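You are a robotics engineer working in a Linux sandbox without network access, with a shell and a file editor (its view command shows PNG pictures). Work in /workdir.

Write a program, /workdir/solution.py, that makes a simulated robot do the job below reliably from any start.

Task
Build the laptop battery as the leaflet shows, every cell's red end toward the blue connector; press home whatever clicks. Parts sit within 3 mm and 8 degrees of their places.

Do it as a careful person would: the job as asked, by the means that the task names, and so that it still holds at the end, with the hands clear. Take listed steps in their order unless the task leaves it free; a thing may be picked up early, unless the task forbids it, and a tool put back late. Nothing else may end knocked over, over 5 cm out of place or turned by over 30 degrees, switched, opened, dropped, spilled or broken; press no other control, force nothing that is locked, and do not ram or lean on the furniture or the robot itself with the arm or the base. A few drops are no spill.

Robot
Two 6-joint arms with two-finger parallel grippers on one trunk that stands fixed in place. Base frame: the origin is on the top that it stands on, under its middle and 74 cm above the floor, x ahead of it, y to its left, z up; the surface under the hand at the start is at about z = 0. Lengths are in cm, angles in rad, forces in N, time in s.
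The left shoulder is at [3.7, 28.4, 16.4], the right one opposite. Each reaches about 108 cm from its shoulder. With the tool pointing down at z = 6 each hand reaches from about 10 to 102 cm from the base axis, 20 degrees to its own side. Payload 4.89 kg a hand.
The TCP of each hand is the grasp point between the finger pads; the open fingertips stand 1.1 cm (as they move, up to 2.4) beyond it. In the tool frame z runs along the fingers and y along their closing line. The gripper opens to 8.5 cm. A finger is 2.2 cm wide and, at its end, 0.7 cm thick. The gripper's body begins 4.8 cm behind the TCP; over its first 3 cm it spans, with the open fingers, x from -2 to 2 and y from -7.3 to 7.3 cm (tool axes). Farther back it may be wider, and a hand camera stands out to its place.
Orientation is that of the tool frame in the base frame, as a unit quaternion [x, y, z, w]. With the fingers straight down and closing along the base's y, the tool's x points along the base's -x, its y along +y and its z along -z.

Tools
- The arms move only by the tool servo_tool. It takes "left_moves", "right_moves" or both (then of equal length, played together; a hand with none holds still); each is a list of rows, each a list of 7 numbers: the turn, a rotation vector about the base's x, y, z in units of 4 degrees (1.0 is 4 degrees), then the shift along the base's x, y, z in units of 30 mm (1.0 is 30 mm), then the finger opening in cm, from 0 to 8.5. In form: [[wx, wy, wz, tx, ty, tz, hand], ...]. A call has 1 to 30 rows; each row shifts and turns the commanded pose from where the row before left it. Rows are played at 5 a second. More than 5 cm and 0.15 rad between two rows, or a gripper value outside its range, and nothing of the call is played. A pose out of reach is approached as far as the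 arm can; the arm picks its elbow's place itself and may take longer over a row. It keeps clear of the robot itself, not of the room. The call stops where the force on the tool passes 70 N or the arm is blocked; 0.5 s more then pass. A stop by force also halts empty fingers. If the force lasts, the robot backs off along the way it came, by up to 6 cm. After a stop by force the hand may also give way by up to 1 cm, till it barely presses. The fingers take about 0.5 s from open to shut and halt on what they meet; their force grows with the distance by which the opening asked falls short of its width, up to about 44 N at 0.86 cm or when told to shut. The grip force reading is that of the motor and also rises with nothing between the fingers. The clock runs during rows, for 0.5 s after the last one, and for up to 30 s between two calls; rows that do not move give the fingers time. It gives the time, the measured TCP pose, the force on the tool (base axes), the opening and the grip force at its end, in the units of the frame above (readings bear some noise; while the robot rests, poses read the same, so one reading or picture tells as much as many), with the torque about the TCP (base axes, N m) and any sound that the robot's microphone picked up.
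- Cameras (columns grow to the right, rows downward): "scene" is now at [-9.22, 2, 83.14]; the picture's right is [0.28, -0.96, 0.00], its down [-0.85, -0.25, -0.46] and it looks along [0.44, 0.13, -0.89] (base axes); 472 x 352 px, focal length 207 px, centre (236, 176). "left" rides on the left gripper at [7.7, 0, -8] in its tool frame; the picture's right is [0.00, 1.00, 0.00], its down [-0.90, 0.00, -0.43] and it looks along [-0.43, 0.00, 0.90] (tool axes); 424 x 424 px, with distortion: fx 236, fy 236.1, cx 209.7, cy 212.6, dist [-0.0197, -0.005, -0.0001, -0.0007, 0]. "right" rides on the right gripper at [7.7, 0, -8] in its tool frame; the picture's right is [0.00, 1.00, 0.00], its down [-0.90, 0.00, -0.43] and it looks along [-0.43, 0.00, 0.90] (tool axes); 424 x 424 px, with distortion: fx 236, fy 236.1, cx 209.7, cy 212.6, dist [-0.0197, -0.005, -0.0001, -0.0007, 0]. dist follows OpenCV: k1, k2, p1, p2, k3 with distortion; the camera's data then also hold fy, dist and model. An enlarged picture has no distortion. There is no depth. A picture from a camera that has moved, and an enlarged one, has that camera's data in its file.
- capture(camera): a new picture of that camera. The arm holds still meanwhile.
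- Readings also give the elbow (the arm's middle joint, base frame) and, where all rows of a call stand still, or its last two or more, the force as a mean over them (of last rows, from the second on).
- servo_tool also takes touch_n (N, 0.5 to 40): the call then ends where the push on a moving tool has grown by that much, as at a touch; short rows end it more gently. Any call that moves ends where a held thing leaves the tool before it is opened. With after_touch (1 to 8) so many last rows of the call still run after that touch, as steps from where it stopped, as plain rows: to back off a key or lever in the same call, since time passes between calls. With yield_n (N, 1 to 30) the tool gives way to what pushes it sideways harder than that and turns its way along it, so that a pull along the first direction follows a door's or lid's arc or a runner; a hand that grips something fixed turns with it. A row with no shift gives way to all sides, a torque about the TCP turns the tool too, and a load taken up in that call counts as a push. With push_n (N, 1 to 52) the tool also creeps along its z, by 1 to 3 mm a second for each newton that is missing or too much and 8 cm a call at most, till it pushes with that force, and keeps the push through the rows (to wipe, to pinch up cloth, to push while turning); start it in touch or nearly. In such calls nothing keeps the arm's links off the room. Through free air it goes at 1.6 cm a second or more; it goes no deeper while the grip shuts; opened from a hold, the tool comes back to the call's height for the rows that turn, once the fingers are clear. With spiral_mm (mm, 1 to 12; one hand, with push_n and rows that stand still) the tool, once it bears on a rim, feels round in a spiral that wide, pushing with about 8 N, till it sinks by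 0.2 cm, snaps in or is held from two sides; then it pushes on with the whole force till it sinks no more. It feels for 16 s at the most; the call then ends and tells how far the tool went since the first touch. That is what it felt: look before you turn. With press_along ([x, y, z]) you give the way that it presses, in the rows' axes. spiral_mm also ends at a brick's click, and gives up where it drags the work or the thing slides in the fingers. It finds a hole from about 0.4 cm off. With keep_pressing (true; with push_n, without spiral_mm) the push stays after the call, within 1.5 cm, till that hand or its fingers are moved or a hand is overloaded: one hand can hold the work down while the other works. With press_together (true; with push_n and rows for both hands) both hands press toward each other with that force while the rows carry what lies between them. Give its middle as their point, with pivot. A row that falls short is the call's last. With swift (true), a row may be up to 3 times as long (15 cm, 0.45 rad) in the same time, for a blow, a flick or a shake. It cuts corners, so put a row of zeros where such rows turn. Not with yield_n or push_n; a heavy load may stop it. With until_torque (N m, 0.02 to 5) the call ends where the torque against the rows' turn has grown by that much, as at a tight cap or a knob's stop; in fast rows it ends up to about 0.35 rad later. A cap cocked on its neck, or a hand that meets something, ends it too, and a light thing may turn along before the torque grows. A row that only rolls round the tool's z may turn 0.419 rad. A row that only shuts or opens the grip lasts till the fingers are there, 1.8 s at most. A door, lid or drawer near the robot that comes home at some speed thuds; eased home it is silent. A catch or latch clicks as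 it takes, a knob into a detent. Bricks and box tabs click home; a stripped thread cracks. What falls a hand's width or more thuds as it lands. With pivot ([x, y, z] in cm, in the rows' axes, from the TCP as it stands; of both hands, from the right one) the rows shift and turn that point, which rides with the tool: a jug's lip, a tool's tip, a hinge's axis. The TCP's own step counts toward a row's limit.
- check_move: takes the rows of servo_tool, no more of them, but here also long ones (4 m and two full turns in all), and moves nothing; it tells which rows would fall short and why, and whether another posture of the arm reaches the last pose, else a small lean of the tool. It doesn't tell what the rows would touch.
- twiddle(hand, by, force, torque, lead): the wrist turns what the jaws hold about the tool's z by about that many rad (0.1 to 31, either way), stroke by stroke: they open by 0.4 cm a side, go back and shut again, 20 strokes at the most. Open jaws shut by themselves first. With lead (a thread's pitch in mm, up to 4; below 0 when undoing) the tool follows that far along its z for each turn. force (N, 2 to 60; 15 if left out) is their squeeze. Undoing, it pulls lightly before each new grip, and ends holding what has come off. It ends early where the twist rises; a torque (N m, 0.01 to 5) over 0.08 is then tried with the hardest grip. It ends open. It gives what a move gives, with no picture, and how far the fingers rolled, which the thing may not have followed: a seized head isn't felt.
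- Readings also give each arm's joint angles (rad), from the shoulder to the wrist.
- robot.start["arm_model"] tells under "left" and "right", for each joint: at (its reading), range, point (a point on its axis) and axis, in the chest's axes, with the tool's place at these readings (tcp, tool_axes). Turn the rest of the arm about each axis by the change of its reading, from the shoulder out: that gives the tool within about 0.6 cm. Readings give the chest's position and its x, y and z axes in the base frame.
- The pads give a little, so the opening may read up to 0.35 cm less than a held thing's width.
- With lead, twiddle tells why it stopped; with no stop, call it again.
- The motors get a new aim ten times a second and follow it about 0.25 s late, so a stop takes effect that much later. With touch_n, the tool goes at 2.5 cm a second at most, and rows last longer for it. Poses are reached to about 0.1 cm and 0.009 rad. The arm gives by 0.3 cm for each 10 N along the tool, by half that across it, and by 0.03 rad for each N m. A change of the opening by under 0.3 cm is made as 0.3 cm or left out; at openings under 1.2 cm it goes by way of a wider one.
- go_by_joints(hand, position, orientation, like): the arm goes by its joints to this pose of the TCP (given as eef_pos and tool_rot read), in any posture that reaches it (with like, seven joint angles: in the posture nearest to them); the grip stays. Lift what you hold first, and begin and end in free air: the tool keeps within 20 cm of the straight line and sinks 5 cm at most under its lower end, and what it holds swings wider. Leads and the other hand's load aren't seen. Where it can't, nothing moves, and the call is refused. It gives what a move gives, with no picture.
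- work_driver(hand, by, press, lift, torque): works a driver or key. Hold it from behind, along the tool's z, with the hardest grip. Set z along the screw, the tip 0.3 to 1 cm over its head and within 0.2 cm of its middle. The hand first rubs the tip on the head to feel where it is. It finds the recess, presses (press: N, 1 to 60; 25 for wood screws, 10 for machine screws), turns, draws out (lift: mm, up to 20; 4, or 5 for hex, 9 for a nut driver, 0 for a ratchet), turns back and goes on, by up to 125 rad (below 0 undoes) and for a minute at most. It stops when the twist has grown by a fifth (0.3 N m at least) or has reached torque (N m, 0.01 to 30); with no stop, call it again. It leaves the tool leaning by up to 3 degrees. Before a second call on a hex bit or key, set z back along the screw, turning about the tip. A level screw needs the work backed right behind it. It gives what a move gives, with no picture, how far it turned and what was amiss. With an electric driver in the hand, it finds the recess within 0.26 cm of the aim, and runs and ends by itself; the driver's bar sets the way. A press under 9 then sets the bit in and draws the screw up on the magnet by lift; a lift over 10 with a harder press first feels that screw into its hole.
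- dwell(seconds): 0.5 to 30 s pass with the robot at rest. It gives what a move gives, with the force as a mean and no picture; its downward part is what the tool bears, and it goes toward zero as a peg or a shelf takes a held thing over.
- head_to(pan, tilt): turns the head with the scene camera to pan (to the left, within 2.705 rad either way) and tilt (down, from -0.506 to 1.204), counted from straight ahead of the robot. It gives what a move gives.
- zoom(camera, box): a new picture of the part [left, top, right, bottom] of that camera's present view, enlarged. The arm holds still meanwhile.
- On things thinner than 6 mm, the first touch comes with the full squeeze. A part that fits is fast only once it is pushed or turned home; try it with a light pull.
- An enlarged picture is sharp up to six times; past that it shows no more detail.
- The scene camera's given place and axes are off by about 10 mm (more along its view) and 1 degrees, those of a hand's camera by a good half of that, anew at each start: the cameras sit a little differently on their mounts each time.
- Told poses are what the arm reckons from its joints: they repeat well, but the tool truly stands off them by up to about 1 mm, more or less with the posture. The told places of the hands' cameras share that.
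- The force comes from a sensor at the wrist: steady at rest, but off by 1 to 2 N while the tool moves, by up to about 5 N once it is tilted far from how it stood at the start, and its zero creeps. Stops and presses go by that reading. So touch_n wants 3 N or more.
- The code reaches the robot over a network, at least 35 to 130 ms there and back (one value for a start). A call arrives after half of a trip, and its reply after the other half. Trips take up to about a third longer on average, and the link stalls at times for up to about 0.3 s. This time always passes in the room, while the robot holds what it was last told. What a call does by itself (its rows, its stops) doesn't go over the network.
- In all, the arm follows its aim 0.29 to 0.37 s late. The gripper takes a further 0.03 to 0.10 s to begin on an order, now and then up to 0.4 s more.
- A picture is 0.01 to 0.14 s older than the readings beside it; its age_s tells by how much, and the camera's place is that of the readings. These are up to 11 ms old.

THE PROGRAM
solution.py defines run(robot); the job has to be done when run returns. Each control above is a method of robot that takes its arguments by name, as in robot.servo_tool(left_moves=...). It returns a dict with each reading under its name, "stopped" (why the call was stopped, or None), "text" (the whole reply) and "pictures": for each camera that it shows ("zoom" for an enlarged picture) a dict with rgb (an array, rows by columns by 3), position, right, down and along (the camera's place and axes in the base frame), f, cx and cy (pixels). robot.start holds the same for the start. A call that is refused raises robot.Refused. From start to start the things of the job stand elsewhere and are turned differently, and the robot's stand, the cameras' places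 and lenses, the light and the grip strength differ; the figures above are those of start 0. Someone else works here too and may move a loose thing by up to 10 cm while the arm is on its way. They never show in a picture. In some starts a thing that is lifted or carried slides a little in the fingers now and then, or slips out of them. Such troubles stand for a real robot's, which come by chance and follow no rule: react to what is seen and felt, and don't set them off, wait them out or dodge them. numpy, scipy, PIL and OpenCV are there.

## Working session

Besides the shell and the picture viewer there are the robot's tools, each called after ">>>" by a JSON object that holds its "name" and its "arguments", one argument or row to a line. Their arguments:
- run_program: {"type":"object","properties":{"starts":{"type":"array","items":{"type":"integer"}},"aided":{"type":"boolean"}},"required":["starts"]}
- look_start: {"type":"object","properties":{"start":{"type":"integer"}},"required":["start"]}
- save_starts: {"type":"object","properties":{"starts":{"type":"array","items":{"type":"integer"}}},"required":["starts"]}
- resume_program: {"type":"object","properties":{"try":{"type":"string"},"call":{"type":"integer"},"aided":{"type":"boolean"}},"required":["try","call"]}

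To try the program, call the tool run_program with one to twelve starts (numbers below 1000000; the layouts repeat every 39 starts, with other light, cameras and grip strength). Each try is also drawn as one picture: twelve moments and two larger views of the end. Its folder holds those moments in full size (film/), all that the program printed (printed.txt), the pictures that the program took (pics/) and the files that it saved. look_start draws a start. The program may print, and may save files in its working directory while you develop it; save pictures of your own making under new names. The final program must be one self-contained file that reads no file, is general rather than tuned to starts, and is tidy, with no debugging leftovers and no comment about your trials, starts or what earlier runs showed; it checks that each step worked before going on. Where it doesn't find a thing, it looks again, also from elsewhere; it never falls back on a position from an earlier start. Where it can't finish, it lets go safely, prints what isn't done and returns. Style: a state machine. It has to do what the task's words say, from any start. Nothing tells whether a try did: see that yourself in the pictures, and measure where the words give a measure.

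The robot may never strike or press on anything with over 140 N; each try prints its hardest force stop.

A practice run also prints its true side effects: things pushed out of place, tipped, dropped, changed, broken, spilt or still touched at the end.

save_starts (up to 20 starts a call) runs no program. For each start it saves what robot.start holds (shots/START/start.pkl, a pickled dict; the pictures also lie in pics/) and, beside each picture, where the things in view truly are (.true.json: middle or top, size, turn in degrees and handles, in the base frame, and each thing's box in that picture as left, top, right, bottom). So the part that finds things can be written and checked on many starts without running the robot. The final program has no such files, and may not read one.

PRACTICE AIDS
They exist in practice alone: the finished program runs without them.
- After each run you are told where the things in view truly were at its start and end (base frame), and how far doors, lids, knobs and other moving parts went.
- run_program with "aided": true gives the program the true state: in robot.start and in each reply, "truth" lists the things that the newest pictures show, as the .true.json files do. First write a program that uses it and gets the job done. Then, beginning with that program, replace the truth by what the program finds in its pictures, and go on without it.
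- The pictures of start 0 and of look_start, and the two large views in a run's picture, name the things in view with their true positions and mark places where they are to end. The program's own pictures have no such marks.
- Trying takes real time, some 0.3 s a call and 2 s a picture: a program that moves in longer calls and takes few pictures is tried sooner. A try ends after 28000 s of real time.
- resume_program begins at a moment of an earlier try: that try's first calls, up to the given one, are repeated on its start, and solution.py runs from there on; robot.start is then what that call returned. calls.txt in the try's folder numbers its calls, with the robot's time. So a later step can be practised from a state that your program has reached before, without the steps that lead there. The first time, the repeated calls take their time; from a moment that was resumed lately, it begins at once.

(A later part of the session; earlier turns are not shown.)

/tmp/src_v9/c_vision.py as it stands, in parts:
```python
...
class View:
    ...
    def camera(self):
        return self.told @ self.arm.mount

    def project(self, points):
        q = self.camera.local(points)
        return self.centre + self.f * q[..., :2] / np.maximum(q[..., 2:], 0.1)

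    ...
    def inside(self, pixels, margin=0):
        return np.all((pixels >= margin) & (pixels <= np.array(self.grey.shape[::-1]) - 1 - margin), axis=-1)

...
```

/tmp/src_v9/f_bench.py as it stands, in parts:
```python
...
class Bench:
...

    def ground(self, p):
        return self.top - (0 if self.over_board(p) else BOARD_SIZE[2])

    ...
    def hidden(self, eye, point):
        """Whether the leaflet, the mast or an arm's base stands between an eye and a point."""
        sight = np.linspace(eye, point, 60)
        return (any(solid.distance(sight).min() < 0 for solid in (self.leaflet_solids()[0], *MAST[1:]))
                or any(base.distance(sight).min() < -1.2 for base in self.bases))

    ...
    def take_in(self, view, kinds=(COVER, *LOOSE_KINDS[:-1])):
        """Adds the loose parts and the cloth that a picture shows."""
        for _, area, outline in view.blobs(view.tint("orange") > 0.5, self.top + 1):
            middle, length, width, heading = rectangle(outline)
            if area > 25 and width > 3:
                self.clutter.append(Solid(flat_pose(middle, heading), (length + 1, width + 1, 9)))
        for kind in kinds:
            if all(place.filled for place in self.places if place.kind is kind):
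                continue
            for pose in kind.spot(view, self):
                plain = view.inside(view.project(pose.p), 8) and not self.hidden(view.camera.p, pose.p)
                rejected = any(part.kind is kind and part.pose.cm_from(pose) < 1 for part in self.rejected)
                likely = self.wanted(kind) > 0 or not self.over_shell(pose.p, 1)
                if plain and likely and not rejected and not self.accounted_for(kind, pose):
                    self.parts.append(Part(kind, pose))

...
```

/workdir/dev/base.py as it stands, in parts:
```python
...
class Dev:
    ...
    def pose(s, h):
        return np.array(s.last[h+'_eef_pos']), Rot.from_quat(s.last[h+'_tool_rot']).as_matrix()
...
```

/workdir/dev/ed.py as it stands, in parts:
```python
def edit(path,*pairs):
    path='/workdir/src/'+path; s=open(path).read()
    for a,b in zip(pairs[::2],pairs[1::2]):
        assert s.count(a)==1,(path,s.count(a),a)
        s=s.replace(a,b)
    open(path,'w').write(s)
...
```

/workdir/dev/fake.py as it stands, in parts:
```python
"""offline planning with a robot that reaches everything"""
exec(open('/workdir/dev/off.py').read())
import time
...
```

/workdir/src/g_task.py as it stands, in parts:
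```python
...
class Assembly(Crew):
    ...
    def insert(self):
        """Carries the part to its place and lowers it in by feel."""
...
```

```bash
cd /workdir; sed -n 1,400p src/e_parts.py
```

```text
# ---------------------------------------------------------------- the parts
# A part's own axes are the shell's axes once it is in its place.

class Grip:
    """A way to hold a part, and what that is for: to "fit" it, to "move", to "roll" it over or to "pass" it on."""

    def __init__(self, kind, part_pose, purpose, cost, pad_end, approach, closing, landing=None):
        self.kind, self.part_pose, self.purpose, self.cost = kind, part_pose, purpose, cost
        self.width = 2 * kind.extent(closing)
        askew = purpose == "move" and max(abs(closing)) < 0.99
        self.narrowest = min(kind.size) if askew else self.width        # a part that is taken askew may turn square
        hand = Pose(pad_end - fingertip(self.width) * approach, np.column_stack([np.cross(closing, approach), closing, approach]))
        self.held = hand.inverse()                                      # the part's pose in the tool's frame
        self.landing = -part_pose.R[2] if landing is None else landing  # its own way that is down when it is put aside
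        self.flush = pad_end @ approach > kind.boundary(approach)       # whether the fingertips reach past its underside
        self.grounded = False                                           # and have to be felt down onto what bears it
        self.sidelong = False                                           # whether the hand comes in from the side
        self.opening = self.stops = None

    def tool_at(self, part_pose):
        return part_pose @ self.held.inverse()

    @property
    def tool(self):
        return self.tool_at(self.part_pose)

    @property
    def from_above(self):
        return self.tool.R[2, 2] < -0.62

    @property
    def way_out(self):
        """The way that the hand comes and goes, within the plane of the pads."""
        _, closing, approach = self.tool.R.T
        return square_to(-approach * (1, 1, 0.6) if self.sidelong else UP, closing)

    @property
    def bite(self):
        """How much of a pad, in square cm, lies against the part."""
        pad = [(x, 0, fingertip(self.width) - z) for x, z in product(np.arange(-1.05, 1.1, 0.1), np.arange(0.05, 2, 0.1))]
        return 0.01 * np.sum(self.kind.solid(self.held).distance(pad) < 0)

    @property
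    def landing_height(self):
        """How high the part's middle is when it, or else the pad, first touches what it is put aside on."""
        pad = hand_solids(self.held.inverse(), self.width)[0]
        return max(self.kind.extent(self.landing), np.max(pad.corners() @ self.landing))


def lowest_axis(pose):
    """The own axis of a pose, with its sign, that points most nearly down."""
    index = np.argmax(np.abs(pose.R[2]))
    return -np.sign(pose.R[2, index]) * np.eye(3)[index]


def laid_flat(pose):
    """The pose turned the least so that one of its own axes points straight down."""
    down = pose.R @ lowest_axis(pose)
    return pose.turned(turn(np.cross(down, -UP) + 1e-9, angle_between(down, -UP)), pose.p)


def top_up(pose):
    """Of the poses of a part whose top and bottom are alike, the one with its z the higher."""
    return pose if pose.R[2, 2] >= 0 else pose @ spin(X, 180)


def toward_robot(direction):
    return bearing(-direction if direction[0] > 0 else direction)


class Kind:
    """What all parts of one kind have in common."""

    name, size, tint = "", None, ""
    closing = Y                 # the own axis along which the fingers close to put it in
    depth = 0.6                 # how far the fingertips then reach below its top
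    leans, shifts = (0,), (0,)  # how the hand may lean about the closing line for that, and stand off its middle
    skews = (0,)                # how far off square the fingers may close on it, only to move it
    slacks = (1.1, 0.6)         # how much wider than the part the fingers open to reach for it
    release = 0.5               # and to let go of it in the shell
    twins = (0, 180)            # turns about its z after which it looks the same
    entry = 1.3                 # height over its seat at which it can first meet something
    caught = 0.28               # if it stops higher than this over its seat, it has missed its place
    gentle = 4                  # the force with which it is felt in
    steps = vec(0.09, 0.09, 2)  # the steps along, across and round in which its place is felt for
    snaps = False               # whether it has to be pressed home
    play = None                 # how far along and across it may be seen off its seat, if that has to be looked at
    press_points = (0,)         # where along its x the fingertips press or feel its top
    field, leeway = 8.0, 180    # the span of a close picture, and how far a side view may swing
    free = vec(0.6, 0.6, 0.5, 6, 6, 10)

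    def __init__(self):
        self.points = skin(np.outer(self.size, (-0.5, 0.5)), 0.8)

    # shape

    def solid(self, pose):
        return Solid(pose, self.size)

    def extent(self, direction):
        """How far the part reaches from its middle in one of its own directions."""
        return np.abs(direction) @ self.size / 2

    def boundary(self, direction):
        """How far it is from its middle to its surface in one of its own directions."""
        return np.min(self.size / 2 / np.maximum(np.abs(direction), 1e-6))

    def turned_by(self, pose, seat):
        return pose.degrees_from(seat)

    # seeing it

    def outlines(self, view, pose):
        """Convex pieces of the model: own points, the tint that sets it off, and whether it has more or less of it."""
        return [(corners(self.size), self.tint, 1)]

    def spot(self, view, bench):
        """Rough poses of the parts of this kind that a picture shows."""
        return []

    def measure(self, pose, views, reach=0.6):
        return fit(self, pose, views, self.free, reach=reach)

    def astray(self, pose, view):
        """Its pose, if a view shows it elsewhere along its own length, which its long sides don't tell; else None."""
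        half = int(self.size[0] / 2)
        fits = [fit(self, pose.shifted(shift * pose.R[:, 0]), [view], vec(0.5, 0.05, 0.05, 0.3, 1, 0.3), pose.R, 0.6)
                for shift in range(-half, half + 1)]
        best, support = max(fits, key=lambda result: result[1])
        return best if support > fits[half][1] + 0.12 and best.cm_from(pose) > 0.5 else None

    def sides(self, pose):
        """The ways, as azimuths, from which it is looked at besides from above."""
        return (180,)

    def candidates(self, pose, views, bench):
        """Poses near the given one that may be the part's, each with how well the views bear it out."""
        starts = [pose] + [spotted for spotted in self.spot(views[0], bench) if 0.3 < spotted.cm_from(pose) < 5]
        return [self.measure(start.raised(rise), views, 0.9) for start in starts
                for rise in ((0, 1, -1) if bench.over_shell(start.p, 2) else (0,))]

    def named(self, pose, views):
        """Of the poses that have the same outline, the one that the part is to be known by."""
        return pose

    def recognise(self, part, views, bench):
        """The part's pose, and how well the views bear that out."""
        fits = [bench.lay(self, views, *result) for result in self.candidates(part.pose, views, bench)]
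        fits = [(pose, support * (1 if bench.bears(part, pose) else 0.6)) for pose, support in fits
                if not bench.accounted_for(self, pose, but=part)]
        pose, support = max(fits, key=lambda result: result[1] + 0.1 * (laid_flat(result[0]).degrees_from(result[0]) < 1),
                            default=(part.pose, 0.0))
        elsewhere = self.astray(pose, views[0])
        if elsewhere and not bench.accounted_for(self, elsewhere, but=part):
            pose, support = bench.lay(self, views, *self.measure(elsewhere, views))
        return self.named(pose, views), support

    # holding it

    def holds(self, pose, purpose, cost, closing, down, reach, leans=(0,), shifts=(0,)):
        """Grips that close along one own direction and come along another, till the fingertips are reach past the middle."""
        for sign, lean, shift in product((1, -1), leans, shifts):
            pad_end = down * (reach - PAD_HALF * abs(np.sin(np.radians(lean)))) + shift * np.cross(closing, down)
            yield Grip(self, pose, purpose, cost + abs(lean) / 12 + abs(shift), pad_end, turn(closing, lean) @ down, sign * closing)

    def fitting_grips(self, pose, place):
        reach = (place.depth or self.depth) - self.size[2] / 2
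        return self.holds(pose, "fit", 0, self.closing, -UP, reach, self.leans, self.shifts)

    def righting_grips(self, pose):
        """Grips for a part that does not lie as it is to go in."""
        return []

    def moving_grips(self, pose):
        for axis, skew in product(np.eye(3), self.skews):
            if abs(axis @ pose.R[2]) < 0.6 and 2 * self.extent(axis) < 7.5:
                down = square_to(-pose.R[2], axis)
                closing, half, cost = turn(down, skew) @ axis, self.boundary(down), 10 + abs(skew) / 8
                if half < 0.3:
                    yield from self.holds(pose, "move", cost, closing, down, half + 0.1, (0,), (0, 0.6, -0.6, 1.5, -1.5))
                    continue
                for depth, shallow in ((min(1.1, 2 * half - 0.12), 0), (0.5, 2))[:1 + (half > 0.5)]:
                    grips = self.holds(pose, "move", cost + shallow, closing, down, depth - half, (0, 15, -15, 30, -30), (0, 0.6, -0.6))
                    yield from (grip for grip in grips if grip.bite > 0.3)

    def grips(self, pose, place):
        return [*self.fitting_grips(pose, place), *self.righting_grips(pose), *self.moving_grips(pose)]


class Slab(Kind):
    """A thin part that goes in on edge; its bottom tapers."""

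    TAPER = vec(0.11, 0.11, 0.18)
    passing_shifts = (0,)   # where along it one hand may hold it out to the other

    def ends(self, pose):
        """Frames in the middles of both ends of its upper face, with x outward, y toward its top and z out of the face."""
        thin, long = np.eye(3)[np.argsort(self.size)[[0, 2]]]
        face = thin * np.sign(thin @ pose.R[2])
        return [pose @ Pose((end + face) * self.size / 2, np.column_stack([end, UP, face])) for end in (long, -long)]

    def uprightness(self, end, view):
        """How much better one of its ends fits a view as it is than upside down."""
        half, (cut, _, rise) = self.size[2] / 2, self.TAPER
        outline = np.array([(-0.5, half), (0, half), (0, rise - half), (-cut, -half), (-0.5, -half)])
        return outline_merit(view, end, outline) - outline_merit(view, end, outline * (1, -1))

    def righting_grips(self, pose):
        """If it lies flat: grips across its top and bottom edges, from which the other hand can take it."""
        down = -pose.R[2]
        if max(abs(down[2]), abs(down[np.argmax(self.size)])) > 0.35:
            return []
        return self.holds(pose, "pass", 3, square_to(UP, down), down, self.boundary(down) + 0.1, (0,), self.passing_shifts)


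class Plate(Slab):
    name, size, tint = "contact plate", vec(0.12, 4.6, 1.8), "bright"
    leans, slacks, entry, caught, press_points, leeway = (0, 12, -12), (1.0, 0.6), 1.2, 0.55, (), 60
    play, passing_shifts, DOMES = (0.55, 0.3), (0, 0.4, -0.4), 1.1

    def solid(self, pose):
        return Solid(pose, (0.25, 4.6, 1.8))

    def extent(self, direction):
        return max(super().extent(direction), 0.125)

    def domes(self, side):
        return [np.vstack([ring((side * x, y, 0), r, Y, UP, 16) for x, r in ((0.06, 0.44), (0.125, 0.22))])
                for y in (-self.DOMES, self.DOMES)]

    def outlines(self, view, pose):
        facing = unit(pose.local(view.camera.p))
        pieces = []
        if pose.R[2, 2] > 0.7 and facing[2] > 0.3:
            pieces.append((corners(self.size * (1, 1, 0), (0, 0, 0.9)), "bright", 1))
        if abs(facing[0]) > 0.22:
            pieces += [(dome, "gold", 1) for dome in self.domes(np.sign(facing[0]))] + [(corners(self.size), "bright", 0)]
        return pieces

    def dome_pairs(self, view, z, slack):
        domes = [middle for middle, area, _ in view.blobs(view.tint("gold") > 0.3, z) if 0.05 < area < 1.0]
        return [(a, b) for i, a in enumerate(domes) for b in domes[:i] if abs(np.linalg.norm(a - b) - 2 * self.DOMES) < slack]

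    def spot(self, view, bench):
        for a, b in self.dome_pairs(view, bench.top + 0.8, 0.33):
            yield Pose((a + b) / 2, axes(square_to(view.camera.p - a, unit(a - b)), UP))
        for _, _, outline in view.blobs(view.tint("pale") > 1.8, bench.top + 1.8):
            middle, length, width, heading = rectangle(outline)
            if abs(length - self.size[1]) < 0.5 and width < 0.45 and bench.over_shell(middle):
                yield flat_pose(middle - 0.9 * UP, heading - 90)

    def sides(self, pose):
        front = bearing(pose.R[:, 0] * np.sign(pose.R[2, 0] + 0.3) + 1e-3 * pose.R[:, 2])
        return front - 35, front + 35

    def candidates(self, pose, views, bench):
        if bench.over_shell(pose.p):
            standing, support = fit(STANDING_PLATE, flat_pose(pose.p, bearing(pose.R[:, 1]) - 90), views, vec(0.6, 0.6, 0.6, 8, 0.1, 10), pose.R)
            yield standing, support - 0.25
        else:
            yield self.measure(pose, views, 0.4)
        domes = self.locate_domes(pose, views)
        if domes is None:
            return
        along = unit(domes[1] - domes[0])
        for tip in range(-75, 91, 15):
            start = Pose(domes.mean(axis=0), axes(np.cross(along, UP), square_to(UP, along)) @ turn(Y, tip))
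            start = start.shifted(-0.09 * np.sign(start.local(views[-1].camera.p)[0]) * start.R[:, 0])
            if start.p[2] - self.extent(start.R[2]) > bench.ground(start.p) - 0.35:
                yield fit(self, start, views, vec(0.1, 0.1, 0.1, 2, 8, 2), start.R, 0.2)

    def locate_domes(self, pose, views):
        """Where the pair of domes nearest to pose is, by the views that agree best about it; or None."""
        sightings = [[(view, np.array(pair)) for pair in self.dome_pairs(view, pose.p[2], 0.6)] for view in views]
        found = []
        for these, those in combinations(sightings, 2):
            for (view_a, a), (view_b, b) in product(these, those):
                b = b if (a[1] - a[0]) @ (b[1] - b[0]) > 0 else b[::-1]
                domes, gaps = triangulate(view_a, view_a.project(a), view_b, view_b.project(b))
                off, misfit = np.linalg.norm(domes.mean(axis=0) - pose.p), abs(np.linalg.norm(domes[1] - domes[0]) - 2 * self.DOMES)
                if gaps.max() < 0.3 and misfit < 0.3 and off < 4:
                    found.append((off + 3 * (gaps.max() + misfit), domes))
        return min(found, key=lambda result: result[0], default=(0, None))[1]

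    def named(self, pose, views):
        pose = top_up(pose)
        return pose if pose.local(views[-1].camera.p)[0] > 0 else pose @ spin(UP, 180)


class StandingPlate(Plate):
    """A plate as it shows in the shell, which its faces mirror: its top and, end-on, what of its end is over the rim."""

    def outlines(self, view, pose):
        facing = unit(pose.local(view.camera.p))[1]
        top = corners(self.size * (1, 1, 0), (0, 0, 0.9))
        end = corners((self.size[0], 0, 1.0), (0, np.sign(facing) * self.size[1] / 2, 0.4))
        return [(piece, "bright", 1) for piece in ((top, end) if abs(facing) > 0.55 else (top,))]

    def measure(self, pose, views, reach=0.2):
        starts = [pose @ Pose((shift, 0, 0), turn(Y, lean)) for shift in (0, 0.18, -0.18) for lean in (0, 9, -9)]
        return max((fit(self, start, views, vec(0.2, 0.05, 0.05, 0.5, 10, 3), pose.R, reach) for start in starts),
                   key=lambda result: result[1])


class Cell(Kind):
    name, size, tint = "cell", vec(6.5, 1.8, 1.8), "cell"
    depth, leans, shifts, twins, entry, caught, field = 1.2, (0, 10, -10), (0, 0.4, -0.4), (0,), 2.1, 1.3, 10.0
    free = vec(0.8, 0.8, 0.6, 8, 8, 12)
    ROLLS = (0, 15, -15, 28, -28)

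    def solid(self, pose):
        return Solid(pose, self.size, cylinder=True)

    def extent(self, direction):
        return 3.25 * abs(direction[0]) + 0.9 * np.hypot(*direction[1:])

    def turned_by(self, pose, seat):
        return angle_between(pose.R[:, 0], seat.R[:, 0])

    def outlines(self, view, pose):
        def tube(*xs):
            return np.vstack([ring((x, 0, 0), 0.89, Y, UP) for x in xs])
        return [(tube(-3.25, 3.16), "cell", 1), (tube(2.2, 3.16), "red", 1)]

    def measure(self, pose, views, reach=0.6):
        pose, support = super().measure(pose, views, reach)
        return Pose(pose.p, axes(pose.R[:, 0], square_to(UP, pose.R[:, 0]))), support

    def spot(self, view, bench):
        body = np.array([(-x, y, 0) for x in np.linspace(1, 5.6, 10) for y in (-0.6, 0, 0.6)])
        fitted = [Solid(cell.pose @ Pose((2.7, 0, 0)), (1.1, 1.5, 1.5)) for cell in bench.fitted((self,))]
        for band, area, _ in view.blobs((view.tint("red") > 0.5) & ~view.covered(fitted, 0.3), bench.top + 0.9):
            if 0.7 < area < 7:
                band = bench.settle(view, band, 0.9)
                green = np.array([view.sample(view.tint("green"), view.project(flat_pose(band, yaw)(body))).mean()
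                                  for yaw in range(0, 360, 4)])
                peaks = [i for i in np.flatnonzero(green > 0.6) if np.argmax(np.roll(green, 5 - i)[:11]) == 5]
                fits = [self.measure(flat_pose(band, 4 * i) @ Pose((-2.7, 0, 0)), [view], 0.9) for i in peaks]
                pose, support = max(fits, key=lambda result: result[1], default=(None, 0.0))
                if support > 0.35:
                    yield pose

    def fitting_grips(self, pose, place):
        for roll in self.ROLLS:
            yield from self.holds(pose @ spin(X, roll), "fit", abs(roll) / 12, Y, -UP, self.depth - 0.9, self.leans, self.shifts)

    def moving_grips(self, pose):
        for roll in self.ROLLS:
            yield from self.holds(pose @ spin(X, roll), "move", 10 + abs(roll) / 12, Y, -UP, 0.45,
                                  (0, 20, -20, 32, -32, 42, -42), (0, 1.4, -1.4))
        yield from self.holds(pose, "move", 16, X, -UP, 0.4, (0, 20, -20, 36, -36))
        for grip in self.holds(pose, "move", 17, X, -UP, 0.72, (41, -41), (0.5, -0.5)):
            grip.sidelong = True
            yield grip
        yield from self.holds(pose, "move", 18, Y, -UP, 0.08, (0,), (0, 1.4, -1.4))
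        for roll in self.ROLLS:
            yield from self.holds(pose @ spin(X, roll), "move", 20 + abs(roll) / 12, X, -UP, -0.2 - abs(roll) / 100)


class Box(Kind):
    """A part that is a plain box of one colour, and may lie on any of its faces."""

    free = vec(0.5, 0.5, 0.6, 15, 15, 15)
    FACES = (np.eye(3), turn(X, 90), turn(Y, 90))
    TIPS = [np.eye(3)] + [turn(axis, degrees) for axis in (X, Y) for degrees in (22, -22, 45, -45)]
    ROLL = 78

    def patches(self, view, z):
        """The patches of a close picture that may be this part, as View.blobs gives them."""
        least = 0.4 * np.prod(np.sort(self.size)[:2])
        return [blob for blob in view.blobs(view.mask(self.tint, 0.5, cv2.MORPH_CLOSE, 9), z) if blob[1] > least]

    def candidates(self, pose, views, bench):
        yield self.measure(pose, views, 0.6)
        patches = [min(self.patches(view, pose.p[2]), key=lambda patch: np.linalg.norm(patch[0] - pose.p), default=None) for view in views]
        if None in patches:
            return
        shapes = [view.project(patch[2]).astype(np.float32) for view, patch in zip(views, patches)]
        middles = [vec(m["m10"], m["m01"])[None] / max(m["m00"], 1e-6) for m in map(cv2.moments, shapes)]
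        middle = np.mean([triangulate(views[i - 1], middles[i - 1], views[i], middles[i])[0][0] for i in range(len(views))], axis=0)
        if not np.linalg.norm(middle - pose.p) < 4:
            return
        heading, body = rectangle(patches[0][2])[3], bevelled(self.size, 0.06)

        def overlap(guess):
            total = 0
            for view, shape in zip(views, shapes):
                hull = cv2.convexHull(view.project(guess(body)).astype(np.float32))
                both = cv2.intersectConvexConvex(hull, shape)[0]
                total += both / (cv2.contourArea(hull) + cv2.contourArea(shape) - both)
            return total

        guesses = [max((Pose(middle, turn(UP, heading + yaw) @ tip @ face) for yaw in range(0, 360, 10)), key=overlap)
                   for tip in self.TIPS for face in self.FACES]
        for guess in guesses[:3] + sorted(guesses[3:], key=overlap)[-3:]:
            yield self.measure(guess, views, 0.25 + 0.05 * max(self.size))

    def named(self, pose, views):
```

```bash
cd /workdir; sed -n 400,660p src/e_parts.py
```

```text
    def named(self, pose, views):
        return top_up(pose)

    def righting_grips(self, pose):
        down = lowest_axis(pose)
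        side = np.eye(3)[np.argmin(self.size[:2])]
        for aim in (side, -side) if down[2] > 0.5 else () if down[2] < -0.5 else (-UP,):
            closing = np.cross(down, aim)
            landing = turn(closing, self.ROLL) @ down
            for rank, lean in enumerate((35, 43, 28)):
                approach = turn(closing, lean) @ down
                pad = np.cross(approach, closing) * PAD_HALF
                lowest = (self.extent(down) - 0.12 - abs(pad @ down), self.extent(landing) - abs(pad @ landing), 0)
                pad_end = np.linalg.solve(np.array([down, landing, closing]), lowest)
                for sign in (1, -1):
                    yield Grip(self, pose, "roll", 3 + rank, pad_end, approach, sign * closing, landing)


class Block(Box):
    """A small box that goes in with its marked face up."""

    field, skews, slacks, gentle, snaps = 6.0, (0, 20, -20, 40, -40), (0.9, 0.5), 10, True

    def outlines(self, view, pose):
        return [(bevelled(self.size, 0.06), self.tint, 1)]

    def spot(self, view, bench):
        small, middling, large = np.sort(self.size)
        for middle, area, outline in view.blobs(view.mask(self.tint, 0.4), bench.top + small / 2):
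            _, length, width, heading = rectangle(outline)
            if 0.2 < area / (middling * large) < 2.6 and width > 0.75 * small and length < 1.7 * np.linalg.norm(self.size):
                yield flat_pose(bench.settle(view, middle, small / 2), heading)

    def sides(self, pose):
        return 140, 220

    def marked(self, view, pixels):
        """Which of the pixels have the colour of its mark."""
        raise NotImplementedError

    def plainness(self, view, pose, marked):
        """How plainly its top face shows the mark, given which points of that face have the mark's colour."""
        return marked.mean()

    def marking(self, view, pose):
        """How plainly its top face shows the mark; None if that face is not in plain view."""
        face = pose([(x, y, self.size[2] / 2) for x in np.linspace(-0.42, 0.42, 15) * self.size[0]
                     for y in np.linspace(-0.42, 0.42, 25) * self.size[1]])
        pixels = view.project(face)
        if unit(view.camera.p - pose.p) @ pose.R[:, 2] < 0.25 or not view.inside(pixels).all():
            return None
        own = view.sample(view.tint(self.tint), pixels) > 0.5
        marked = self.marked(view, pixels) & ~own
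        return self.plainness(view, pose, marked) if own.mean() > 0.3 and (own | marked).mean() > 0.7 else None

    def orient(self, pose, views):
        """The pose with its z out of the marked face; None if neither end face shows."""
        ends = (pose, pose @ spin(X, 180))
        shares = [max((s for s in (self.marking(view, end) for view in views) if s is not None), default=None) for end in ends]
        if shares[0] is None and shares[1] is None:
            return None
        return ends[int(np.argmax([0.1 if share is None else share for share in shares]))]

    def named(self, pose, views):
        return self.orient(pose, views) or pose


class Fuse(Block):
    name, size, tint = "thermal fuse", vec(1.2, 0.7, 1.4), "gold"
    depth, shifts, entry = 0.5, (0, 0.3, -0.3), 0.9

    def marked(self, view, pixels):
        return view.sample(view.saturation, pixels) < 0.4

    def plainness(self, view, pose, marked):
        """By how much both pads are paler than the strip between them."""
        patch = np.array([(x, y, self.size[2] / 2) for x, y in product((-0.06, 0, 0.06), repeat=2)])
        spots = np.array([[patch + (x + pad, y, 0) for pad in (0, -0.32, 0.32)] for x, y in product((-0.09, 0, 0.09), repeat=2)])
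        between, *pads = view.sample(view.saturation, view.project(pose(spots))).mean(axis=2).T
        return np.max(between - np.maximum(*pads))


class Connector(Block):
    name, size, tint = "connector", vec(1.2, 2.4, 2.2), "blue"
    depth, shifts, entry = 0.6, (0, 0.3, -0.3), 1.1

    def marked(self, view, pixels):
        return view.sample(view.rgb[..., 0] - 0.9 * view.rgb[..., 2], pixels) > 0


class Circuit(Slab, Box):
    name, size, tint = "protection board", vec(12.0, 0.3, 1.9), "circuit"
    depth, slacks, release, entry, caught, press_points, field, leeway = 0.45, (1.0, 0.6), 0.36, 1.2, 0.55, (-4, 4), 15.0, 60
    steps, play, passing_shifts = vec(0.12, 0.09, 0.7), (0.24, 0.4), (3.2, -3.2, 4.2, -4.2, 5, -5)
    free = vec(0.8, 0.8, 0.4, 10, 10, 6)

    def outlines(self, view, pose):
        points = np.vstack([corners(self.size - self.TAPER * UP, self.TAPER * UP / 2), corners(self.size - 2 * self.TAPER * (1, 1, 0))])
        facing = unit(pose.local(view.camera.p))
        if abs(facing[1]) < 0.2:
            points[points[:, 2] * facing[2] < 0, 0] *= 0.85
        return [(points, self.tint, 1)]

    def patches(self, view, z):
        for level in (0.25, 0.55, 0.75, 0.9):
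            for blob in view.blobs(view.mask(self.tint, level, pixels=2), z):
                _, length, width, _ = rectangle(blob[2])
                if 10.5 < length < 14.5 and width < 2.9:
                    yield blob

    def spot(self, view, bench):
        for _, _, outline in self.patches(view, bench.top + 0.95):
            middle, _, _, heading = rectangle(outline)
            yield flat_pose(bench.settle(view, middle, 0.95), heading)

    def sides(self, pose):
        return (toward_robot(np.cross(pose.R[:, 0], UP)),)

    def overhang(self, view, seat):
        """How far across from its seat its top edge, the lightest green there, shows in a view from above."""
        across = np.arange(-55, 56) / 100
        pixels = view.project(seat([[(x, y, self.size[2] / 2) for x in np.linspace(-5.5, 5.5, 45)] for y in across]))
        lightness = view.sample(view.tint("green") * view.value, pixels).mean(axis=1)
        return across[15:-15][np.argmax(np.convolve(lightness, np.ones(31), "valid"))]

    def moving_grips(self, pose):
        yield from super().moving_grips(pose)
        down = square_to(-pose.R[2], X)
        yield from self.holds(pose, "move", 12, np.cross(X, down), down, self.extent(down) - 0.12, (0,), (0, 2, -2, 4, -4))


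class Clamp(Box):
    name, size, tint = "cell clamp", vec(1.6, 3.4, 0.4), "bright"
    closing, depth, release, entry, gentle, snaps, field = X, 0.45, 0.6, 0.7, 8, True, 6.0

    def outlines(self, view, pose):
        facing = unit(pose.local(view.camera.p))[2]
        hole = [(ring((0, 0, 0.2 * np.sign(facing)), 0.16, X, Y, 12), "bright", -1)] if abs(facing) > 0.4 else []
        return [(corners(self.size), "bright", 1)] + hole

    def measure(self, pose, views, reach=0.6):
        pose, support = super().measure(pose, views, reach)
        inside = pose(skin(np.outer(self.size, (-0.35, 0.35)), 0.3))
        return pose, support * np.mean([view.sample(view.saturation, view.project(inside)) < 0.25 for view in views])

    def patches(self, view, z):
        for level in (1.22, 1.6, 2.2):
            for blob in view.blobs(view.mask("pale", level, pixels=max(2, int(0.22 * view.scale(view.at_height(vec(212, 212), z))))), z):
                _, length, width, _ = rectangle(blob[2])
                if 1.3 < length < 4.6 and 0.3 < width < 2.4 and blob[1] > 0.72 * length * width:
                    yield blob

    def spot(self, view, bench):
        for _, _, outline in self.patches(view, bench.top + 1.1):
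            middle, length, width, heading = rectangle(outline)
            if 2.9 < length < 4.2 and 1.2 < width < 2.2:
                yield flat_pose(bench.settle(view, middle, 1.1) - 0.1 * UP, wrap(heading, 180) - 90)

    def righting_grips(self, pose):
        """If it is upside down: grips by its ends with a corner of the pads, to tip it past its edge so that it falls over."""
        if pose.R[2, 2] > -0.7:
            yield from super().righting_grips(pose)
            return
        for closing, lean in product((Y, -Y), (46, 48)):
            approach = turn(closing, lean) @ UP
            pad_end = 0.1 * UP - 0.3 * np.cross(closing, UP) - PAD_HALF * np.cross(approach, closing)
            yield Grip(self, pose, "roll", 3, pad_end, approach, -closing, turn(closing, 110) @ UP)


class LevelClamp(Clamp):
    """A clamp as it shows on the board, from which its sides can't be told: by its uppermost face."""

    def outlines(self, view, pose):
        down = lowest_axis(pose)
        return [(corners(self.size * (1 - np.abs(down)), -down * self.size / 2), "bright", 1)] + super().outlines(view, pose)[1:]


class Cover(Kind):
    name, size, tint = "upper shell", vec(24.18, 5.6, 1.7), "dark"
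    depth, slacks, release, twins, entry, caught, field, leeway = 1.1, (1.4, 0.8), 1.0, (0,), 1.9, 0.32, 29.0, 60
    gentle, snaps, press_points = 8, True, (0, -8, 8)
    steps = vec(0.12, 0.08, 0.35)
    free = vec(0.8, 0.8, 0.6, 6, 6, 5)
    LABEL_SIZE, LABEL_MIDDLE = vec(14.46, 4.03, 0), vec(-1.99, 0, 0.85)

    def outlines(self, view, pose):
        return [(corners(self.size), "dark", 1), (corners(self.LABEL_SIZE, self.LABEL_MIDDLE), "dark", -1)]

    def measure(self, pose, views, reach=0.6):
        """Starts from that of the two poses with the label in the same place whose long end lies on dark."""
        long_end = [(x, y, 0.85) for x in np.linspace(9.5, 11.7, 6) for y in (-2.2, -1.2, 0, 1.2, 2.2)]
        poses = (pose, pose.turned(turn(pose.R[:, 2], 180), pose(self.LABEL_MIDDLE)))
        shades = [sum(view.sample(view.value, view.project(pose(long_end))).mean() for view in views) for pose in poses]
        return super().measure(poses[int(shades[1] < 0.9 * shades[0])], views, reach)

    def spot(self, view, bench):
        light = (view.value > 0.56 * np.percentile(view.value, 85)) & (view.saturation < 0.35)
        light = cv2.morphologyEx(light.astype(np.uint8), cv2.MORPH_OPEN, np.ones((2, 2))) > 0
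        for _, area, outline in view.blobs(light, bench.top + 1.7):
            middle, length, width, heading = rectangle(outline)
            if abs(length - self.LABEL_SIZE[0]) < 1.8 and abs(width - self.LABEL_SIZE[1]) < 0.8 and area > 0.6 * length * width:
                pose, support = self.measure(flat_pose(bench.settle(view, middle, 1.7), heading) @ Pose(-self.LABEL_MIDDLE), [view], 0.9)
                if support > 0.35:
                    yield pose

    def sides(self, pose):
        return (toward_robot(pose.R[:, 1]),)

    def moving_grips(self, pose):
        for reach in (0.25, -0.2):
            yield from self.holds(pose, "move", 10 - 4 * reach, Y, -UP, reach, (0, 15, -15), (0, 3, -3))


PLATE, CELL, FUSE, CONNECTOR, CIRCUIT, CLAMP, COVER = LOOSE_KINDS = (
    Plate(), Cell(), Fuse(), Connector(), Circuit(), Clamp(), Cover())
STANDING_PLATE, LEVEL_CLAMP = StandingPlate(), LevelClamp()


class Place:
    """One place in the shell that a part is to take."""

    def __init__(self, kind, middle, depth=None, upright=()):
        self.kind, self.seat = kind, Pose(middle)
        self.depth = depth              # of the grip, where the shell leaves less room than usual
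        self.upright = list(upright)    # the places of the plates that are to be seen upright before this one is filled
        self.filled, self.tries, self.corrections = False, 0, 0
        self.searched = False           # whether all the bench has been searched for its part
        self.snaps_before = 0           # how many snaps had been heard when it was begun

    def __str__(self):
        return "%s at (%.1f, %.1f) cm from the shell's middle" % (self.kind.name, *self.seat.p[:2])


def leaflet_steps():
    """The places in the leaflet's order."""
    plates = [Place(PLATE, (slot, MIDDLE_RIB, 1.1), depth=0.38 if slot == SLOTS[0] else None) for slot in SLOTS]
    cells = [Place(CELL, (bay, row, 1.1), upright=plates if (bay, row) == (BAYS[0], ROWS[0]) else ()) for row in ROWS for bay in BAYS]
    return [*plates, *cells,
            Place(FUSE, (10.88, -1.595, 1.4), upright=plates[3:]), Place(CONNECTOR, (10.88, 0.635, 1.5)),
            Place(CIRCUIT, (BAYS[1], 2.365, 1.15), upright=plates[1:3]),
            *(Place(CLAMP, (peg, MIDDLE_RIB, 2.23)) for peg in PEGS),
            Place(COVER, (0, 0, 1.85), upright=plates)]


class Part:
    """A loose part that has been seen."""

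    def __init__(self, kind, pose):
        self.kind, self.pose = kind, pose
        self.failures = 0
        self.proven = False     # whether it has been recognised from close by
        self.doubted = None     # its pose when it last seemed to have moved
        self.pressed = False    # whether it has been pressed where it lies now
        self.inverted = False   # whether it is upside down, though it doesn't look it
```

```bash
cd /workdir; cat > /tmp/e1.py <<'EOF'
import sys; sys.path.insert(0,'/workdir/dev')
from ed import edit
edit('f_bench.py',
'''                plain = view.inside(view.project(pose.p), 8) and not self.hidden(view.camera.p, pose.p)
''',
'''                plain = view.inside(view.project(pose.p), 8) and self.on_bench(pose.p) and not self.hidden(view.camera.p, pose.p)
''',
'''    def ground(self, p):
''',
'''    def on_bench(self, p):
        """Whether a point lies low, and where an arm can reach it."""
        return abs(p[2] - self.top) < 6 and any(np.linalg.norm((p - base.pose.p)[:2]) < SPAN for base in self.bases)

    def ground(self, p):
''')
EOF
python3 /tmp/e1.py; cat src/b_arm.py; cat src/a_geom.py | sed -n 1,137p
```

```text
# ---------------------------------------------------------------- the arms

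class Trouble(Exception):
    """A step did not work out; the state machine decides what comes next."""


CAMERA = Pose((7.7, 0, -8), turn(Y, -25.5) @ turn(UP, 90))
OPEN = 8.5
PAD_HALF = 1.1
UPPER_ARM, FOREARM, WRIST_LINK, WRIST_TO_TCP, WRIST_OFFSET = 42.5, 39.2, 10.0, 24.2, 13.35
FOLDED, ROLL_RANGE = 17.5, 169
TRAVEL_HEIGHT = 9.5
PALM = (((-2, 2), (-6.5, 6.5), (-7.8, -5.2)), ((-3.8, 3.8), (-4.3, 4.3), (-14, -7.8)),
        ((4, 9.6), (-2.6, 2.6), (-11.5, -7.3)), ((-5.6, -3.8), (-2.6, 2.6), (-12, -7.4)))
FINGER_BOXES = 8
# The head camera's mast between the arms: its foot, the block on that, and the pole.
MAST = [Solid(Pose((0, 0, 4), turn(Y, 90)), (8, 11.2, 11.2), cylinder=True), Solid(Pose((-1, 0, 9)), (17, 5.6, 3)),
        Solid(Pose((-7.6, 0, 40), turn(Y, 77.5)), (62, 4.8, 4.8), cylinder=True)]


def fingertip(opening):
    """How far the fingertips stand beyond the TCP."""
    return np.sqrt(32.66 - (opening / 2 - 0.53) ** 2) - 3.32


def hand_boxes(opening):
    """The fingers and then the rest of the hand as boxes, each given by its ranges along the tool's axes."""
    tip, face = fingertip(opening), opening / 2
    finger = np.array([((-PAD_HALF, PAD_HALF), (face, face + 0.68), (tip - 3.7, tip)),
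                       ((-0.75, 0.75), (face + 0.68, face + 1.35), (tip - 3.2, tip - 0.6)),
                       ((-1.4, 1.4), (face + 0.3, face + 2.2), (tip - 4.8, tip - 3.2)),
                       ((-1.7, 1.7), (face + 0.3, face + 3.2), (tip - 7, tip - 4.8))])
    return np.vstack([finger, finger * [[1], [-1], [1]], PALM])


def hand_solids(tool, opening):
    return [Solid(tool @ Pose(box.mean(axis=1)), np.ptp(box, axis=1)) for box in hand_boxes(opening)]


@lru_cache(maxsize=None)
def hand_points(opening):
    return np.vstack([skin(box, np.clip(np.ptp(box, axis=1).min() / 2, 0.35, 1.2)) for box in hand_boxes(opening)])


class Arm:
    """One arm with its gripper and its camera."""

    def __init__(self, robot, name):
        self.robot, self.name = robot, name
        self.side = 1 if name == "left" else -1
        self.base = np.add(robot.start["chest position"], robot.start["arm_model"][name]["point"][0])
        self.lens = robot.start["pictures"][name]
        self.mount, self.white, self.calibrated = Pose((0, 0, 0)), None, False
        self.offset = np.zeros(3)   # from this arm's pictures to the frame that both arms share
        self.bias = np.zeros(3)     # from its pose readings to that frame
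        self.felt = np.zeros(3)     # the share of that which only a touch has shown
        self.snaps = 0
        self.station = None         # the name of the place where it waits
        self.grip = None            # how it holds a part
        self.read(robot.start)
        self.aim, self.opening = self.pose, OPEN
        self.align(self.lens)

    @property
    def load(self):
        """Points of the held part, in the tool's frame."""
        return None if self.grip is None else self.grip.held(self.grip.kind.points)

    @property
    def part_pose(self):
        return self.pose @ self.grip.held

    # readings

    def read(self, reply):
        rotation = Rotation.from_quat(reply[self.name + "_tool_rot"]).as_matrix()
        self.pose = Pose(reply[self.name + "_eef_pos"] + self.bias, rotation)
        self.width = reply[self.name + "_gripper_width"]
        self.force = np.array(reply[self.name + "_wrist_force"])
        self.snaps += any("snap" in line or "click" in line for line in reply["text"].splitlines() if line.startswith("heard"))

    def align(self, picture):
        """Brings the pose readings into line with the place that a picture tells for the camera."""
        self.correct(picture["position"] + self.offset + self.felt - self.pose(CAMERA.p))

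    def trim(self, change):
        """Corrects the pose readings for good, by what a touch has shown."""
        self.felt = self.felt + change
        self.correct(change)

    def correct(self, change):
        self.bias, self.pose, self.aim = self.bias + change, self.pose.shifted(change), self.aim.shifted(change)

    # kinematics

    def wrist(self, p, z):
        """The wrist's middle, the way that the arm points, and the way from the forearm's end to the wrist."""
        middle = p - WRIST_TO_TCP * z
        out = (middle - self.base)[:2]
        pan = np.arctan2(out[1], out[0]) + self.side * np.arcsin(min(1, WRIST_OFFSET / np.linalg.norm(out)))
        ahead = vec(np.cos(pan), np.sin(pan), 0)
        return middle, ahead, unit(np.cross(z, np.cross(UP, ahead)))

    def roll(self, pose):
        z, x = pose.R[:, 2], -pose.R[:, 0]
        link = self.wrist(pose.p, z)[2]
        return np.degrees(np.arctan2(np.cross(x, link) @ z, link @ x))

    def posed(self, p, z, roll):
        return Pose(p, axes(-turn(-z, roll) @ self.wrist(p, z)[2], z))

    def forearm_end(self, pose):
        """How far out from the shoulder, and how far up, the forearm ends."""
        middle, ahead, link = self.wrist(pose.p, pose.R[:, 2])
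        joint = middle - WRIST_LINK * link - self.base
        return joint @ ahead, joint[2]

    def elbow_room(self, pose):
        """How much farther the wrist is from the shoulder than where the arm folds onto itself."""
        return np.hypot(*self.forearm_end(pose)) - FOLDED

    def links(self, pose):
        """Middles of balls of 5 cm radius that fill the wrist and the forearm; None if the pose is beyond reach."""
        z = pose.R[:, 2]
        middle, ahead, link = self.wrist(pose.p, z)
        joint, (out, up) = middle - WRIST_LINK * link, self.forearm_end(pose)
        span = np.hypot(out, up)
        if not 10 < span < UPPER_ARM + FOREARM - 0.7 or np.linalg.norm((middle - self.base)[:2]) < 20:
            return None
        lift = np.arctan2(up, out) + np.arccos((span ** 2 + UPPER_ARM ** 2 - FOREARM ** 2) / (2 * span * UPPER_ARM))
        elbow = self.base + UPPER_ARM * (np.cos(lift) * ahead + np.sin(lift) * UP)
        spine = [pose.p - 16 * z, middle, middle - 4 * z, middle + 3 * link, joint - 4 * link, joint,
                 self.base + out * ahead + up * UP, elbow]
        return np.vstack([np.linspace(a, b, 4) for a, b in zip(spine, spine[1:])])

    def clearance(self, pose, opening, solids, load=None):
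        """The least distance from the hand, its load and the arm to the solids; negative if the pose won't do."""
        balls = self.links(pose)
        if balls is None:
            return -9.0
        hand = hand_points(round(opening, 1))
        points = pose(hand if load is None else np.vstack([hand, load]))
        least = min(9.0, self.elbow_room(pose), (ROLL_RANGE - abs(self.roll(pose))) / 2)
        for solid in solids:
            least = min(least, solid.distance(balls).min() - 5)
            if solid.distance(pose.p)[0] < 20:
                least = min(least, solid.distance(points).min())
        return least

    def sweep(self, a, b, step=4.0, swing=7.5):
        """Poses from a to b, with the wrist rolling the way that its range allows."""
        roll_a, roll_b = self.roll(a), self.roll(b)
        count = int(np.ceil(max(a.cm_from(b) / step, a.degrees_from(b) / swing, 1e-6)))
        plain = a.degrees_from(b) < 20 and abs(roll_b - roll_a) < 180
        rotation = rotvec(b.R @ a.R.T)
        while True:
            poses = []
            for t in np.arange(1, count + 1) / count:
                p = a.p + (b.p - a.p) * t
                if plain:
                    poses.append(Pose(p, Rotation.from_rotvec(rotation * t).as_matrix() @ a.R))
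                else:
                    z = unit(a.R[:, 2] * (1 - t) + b.R[:, 2] * t)
                    poses.append(self.posed(p, z, roll_a + (roll_b - roll_a) * t))
            widest = max(p.degrees_from(q) for p, q in zip([a] + poses, poses))
            if widest <= swing + 0.3:
                return poses
            count = int(np.ceil(count * widest / swing))

    def trail(self, start, stops, **pace):
        return [p for a, b in zip([start] + stops, stops) for p in self.sweep(a, b, **pace)]

    def rows(self, poses, opening):
        return [[float(v) for v in (*np.degrees(rotvec(b.R @ a.R.T)) / 4, *(b.p - a.p) / 3, opening)]
                for a, b in zip([self.aim] + poses, poses)]

    # planning

    def reaches(self, stops):
        """Asks the robot whether it can pass through these poses."""
        for step in (2.5, 4, 6, 9, 14, 22, 40):
            poses = self.trail(self.aim, stops, step=step, swing=3 * step)
            if len(poses) <= 30:
                break
        try:
            reply = self.robot.check_move(**{self.name + "_moves": self.rows(poses[:30], self.opening)})
        except self.robot.Refused:
            return False
        return "every row is in reach" in reply["text"]

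    def route(self, goal, solids, opening=OPEN, then=(), ways=()):
        """Stops on a free way to goal, from where the arm can also go on through the poses of then; or None.

        The given ways are tried before the arm's own.
        """
        start, load = self.aim, self.load
        opening = opening if self.grip is None else self.grip.width
        margin = min(1.0, *(self.clearance(end, opening, solids, load) for end in (start, goal))) - 0.05
        if self.links(goal) is None:
            return None
        refusals = 0
        for stops in chain(ways, self.ways(goal, lambda pose: self.clearance(pose, opening, solids, load))):
            stops = [b for a, b in zip([start] + stops, stops) if a.cm_from(b) > 0.01 or a.degrees_from(b) > 0.1] or [goal]
            poses = self.trail(start, stops, step=2.0, swing=10)
            room = (self.clearance(p, opening, solids, load) - self.berth(p, start, goal, margin) for p in poses)
            if all(r >= 0 for r in room):
                if self.reaches(stops + list(then)):
                    return stops
                refusals += 1
                if refusals > 1 + len(ways):
                    break
        return None

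    def ways(self, goal, room):
        """Lists of stops that may lead to goal, the plainest first; room tells how free a pose is."""
        start = self.aim
        height = max(TRAVEL_HEIGHT, min(start.p[2], goal.p[2]))

        def lifted(*poses):
            return [pose.raised(max(0, height - pose.p[2])) for pose in poses]

        def abreast(*poses):
            return [pose.shifted(vec(np.clip(pose.p[0], 30, 36) - pose.p[0], 0, 3)) for pose in poses]

        risen, over = lifted(start, goal)
        middle = self.posed(vec(31, (start.p[1] + goal.p[1]) / 2, max(height, 18)), -UP, (self.roll(start) + self.roll(goal)) / 2)
        yield from ([goal], [risen, over, goal], [risen, middle, over, goal], [risen, *abreast(risen, over), over, goal],
                    [risen, middle, goal], [middle, goal])
        for wide in (5, 9):
            leave, enter = (max((pose.shifted(vec(0, aside, 1)) for aside in (0, wide, -wide)), key=room) for pose in (start, goal))
            risen, over = lifted(leave, enter)
            yield [leave, risen, *abreast(risen, over), over, enter, goal]

    @staticmethod
    def berth(pose, start, goal, at_ends):
        """The room to leave round the arm: more in mid-way, where it is fast and cuts corners."""
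        away = min(np.linalg.norm((pose.p - end.p)[:2]) for end in (start, goal))
        return min(1.4, at_ends + 0.2 * away)

    # moving

    def play(self, poses, **options):
        """Runs through the poses, one to a row; True if a touch ended it."""
        for first in range(0, len(poses), 30):
            batch = poses[first:first + 30]
            reply = self.robot.servo_tool(**{self.name + "_moves": self.rows(batch, self.opening)}, **options)
            self.read(reply)
            self.station = None
            stopped = reply["stopped"]
            self.aim = self.pose if stopped else batch[-1]
            if not stopped:
                continue
            if "as much as was asked" in stopped:
                return True
            if "left the tool" in stopped:
                raise Trouble("the part slipped out of the fingers")
            raise Trouble("the %s arm was stopped: %s" % (self.name, stopped))
        return False

    def move(self, *stops, opening=None, step=4.0):
        """Goes through free air to the last stop and makes sure that it got there."""
        if opening is not None and self.grip is None:
            self.opening = opening
        goal = stops[-1]
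        self.play(self.trail(self.aim, list(stops), step=step) + [goal])
        for attempt in range(5):
            if self.is_at(goal, 0.14, 0.7) or not self.is_at(goal, 4, 20) or np.linalg.norm(self.force) > 12:
                break
            if attempt % 2:
                self.aim = self.pose
            self.play(self.sweep(self.aim, goal, step=1.0) + [goal])
        if not self.is_at(goal, 0.3, 1.5):
            raise Trouble("the %s arm fell short" % self.name)

    def is_at(self, goal, cm, degrees):
        return self.pose.cm_from(goal) < cm and self.pose.degrees_from(goal) < degrees

    def settle(self):
        """Trims the last of the sideways error off the pose, for a close fit."""
        goal = self.aim
        for _ in range(4):
            error = (goal.p - self.pose.p) * (1, 1, 0)
            if np.linalg.norm(error) < 0.045:
                return
            self.play([goal.shifted(0.7 * error)])
            self.aim = goal

    def feel(self, goal, force=4.0, step=0.12, fast_for=0.0):
        """Creeps straight to goal, the first stretch briskly; True if it met something on the way."""
        way = goal.p - self.aim.p
        fast_for = min(fast_for, np.linalg.norm(way) - 0.05)
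        poses, start = [], self.aim
        if fast_for > 0:
            start = Pose(self.aim.p + unit(way) * fast_for, goal.R)
            poses = self.sweep(self.aim, start, step=0.45)
        return self.play(poses + self.sweep(start, goal, step=step) + [goal], touch_n=force)

    def push(self, most, lowest):
        """Presses down ever harder till a catch snaps, the force is reached or the TCP is as low as told, and eases off again.

        It gives way to the sides, so as not to drag the work along.
        """
        snaps, aims = self.snaps, [self.aim]
        for _ in range(12):
            if self.snaps > snaps or self.force[2] > most - 2 or self.pose.p[2] < lowest:
                break
            self.play([self.aim.shifted(0.02 * self.force * (1, 1, 0)).raised(-min(0.25, 0.03 * (most - self.force[2])))])
            aims.append(self.aim)
        self.play(aims[::-1])

    def set_fingers(self, opening):
        self.opening = min(OPEN, opening)
        self.play([self.aim] * 2)

    def has(self, grip):
        """Whether the fingers stand as far apart as they should in that grip."""
        return max(0.06, grip.narrowest - 0.38) < self.width < grip.width + 0.35

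    def snap(self, target=None, field=None):
        """A picture, enlarged round target so that it spans field cm there."""
        box = [0.0, 0.0, 424.0, 424.0]
        if target is not None:
            x, y, depth = (self.pose @ CAMERA @ self.mount).local(target)
            f = self.lens["f"]
            half = np.clip(f * field / 2 / depth, 35.5, 211)
            middle = np.clip(vec(self.lens["cx"] + f * x / depth, self.lens["cy"] + f * y / depth), half, 424 - half)
            box = [float(v) for v in (*(middle - half), *(middle + half))]
        picture = self.robot.zoom(camera=self.name, box=box)["pictures"]["zoom"]
        self.align(picture)
        return View(picture, self)
"""Builds the laptop battery of the leaflet.  Lengths are in cm, forces in N, angles in degrees unless said."""
from functools import lru_cache
from itertools import chain, combinations, islice, product

import cv2
import numpy as np
from scipy.ndimage import gaussian_filter1d, map_coordinates
from scipy.optimize import least_squares
from scipy.spatial import ConvexHull
from scipy.spatial.transform import Rotation

# ---------------------------------------------------------------- geometry

X, Y, UP = np.eye(3)
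DOWN = np.diag([-1.0, 1.0, -1.0])


def vec(*values):
    return np.array(values, float)


def unit(v):
    return v / np.linalg.norm(v)


def turn(axis, degrees):
    return Rotation.from_rotvec(unit(np.asarray(axis, float)) * np.radians(degrees)).as_matrix()


def rotvec(matrix):
    return Rotation.from_matrix(matrix).as_rotvec()


def angle_between(a, b):
    return np.degrees(np.arccos(np.clip(unit(a) @ unit(b), -1, 1)))


def bearing(v):
    return np.degrees(np.arctan2(v[1], v[0]))


def square_to(v, normal):
    """The unit vector nearest to v that is square to a unit normal."""
    return unit(v - (v @ normal) * normal)


def wrap(degrees, period=360):
    return (degrees + period / 2) % period - period / 2


def axes(x, z):
    """Right-handed axes with z as given and x as near to the given one as can be."""
    z = unit(np.asarray(z, float))
    y = unit(np.cross(z, x))
    return np.column_stack([np.cross(y, z), y, z])


class Pose:
    """A place and three axes."""

    def __init__(self, p, R=np.eye(3)):
        self.p, self.R = np.array(p, float), np.array(R, float)

    def __call__(self, points):
        return np.asarray(points, float) @ self.R.T + self.p

    def __matmul__(self, other):
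        return Pose(self(other.p), self.R @ other.R)

    def local(self, points):
        return (np.asarray(points, float) - self.p) @ self.R

    def inverse(self):
        return Pose(-self.p @ self.R, self.R.T)

    def shifted(self, by):
        return Pose(self.p + by, self.R)

    def raised(self, by):
        return self.shifted(UP * by)

    def turned(self, rotation, about):
        return Pose(about + rotation @ (self.p - about), rotation @ self.R)

    def degrees_from(self, other):
        return np.degrees(np.linalg.norm(rotvec(self.R @ other.R.T)))

    def cm_from(self, other):
        return np.linalg.norm(self.p - other.p)


def flat_pose(p, yaw):
    return Pose(p, turn(UP, yaw))


def spin(axis, degrees):
    return Pose((0, 0, 0), turn(axis, degrees))


class Solid:
    """A box, or a cylinder along its own x, that the arms keep clear of."""

    def __init__(self, pose, size, cylinder=False):
        self.pose, self.half, self.cylinder = pose, np.asarray(size, float) / 2, cylinder

    def distance(self, points):
        q = np.abs(self.pose.local(np.atleast_2d(points)))
        if self.cylinder:
            q = np.column_stack([q[:, 0], np.hypot(q[:, 1], q[:, 2])]) - self.half[:2]
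        else:
            q = q - self.half
        return np.linalg.norm(np.maximum(q, 0), axis=1) + np.minimum(q.max(axis=1), 0)

    def corners(self, margin=0.0):
        return self.pose(corners(2 * (self.half + margin)))


def corners(size, middle=(0, 0, 0)):
    return np.array(list(product((-0.5, 0.5), repeat=3))) * size + middle


def bevelled(size, bevel):
    return np.vstack([corners(size - 2 * bevel * (1 - axis)) for axis in np.eye(3)])


def ring(middle, radius, a, b, count=24):
    t = np.linspace(0, 2 * np.pi, count, endpoint=False)[:, None]
    return np.asarray(middle) + radius * (np.cos(t) * a + np.sin(t) * b)


def skin(ranges, step):
    """Points all over the faces of the box that spans these ranges."""
    ticks = [np.linspace(lo, hi, int(np.ceil(abs(hi - lo) / step)) + 1) for lo, hi in ranges]
    grid = np.stack(np.meshgrid(*ticks, indexing="ij"), axis=-1)
    outside = np.ones(grid.shape[:3], bool)
    outside[1:-1, 1:-1, 1:-1] = False
    return grid[outside]
```

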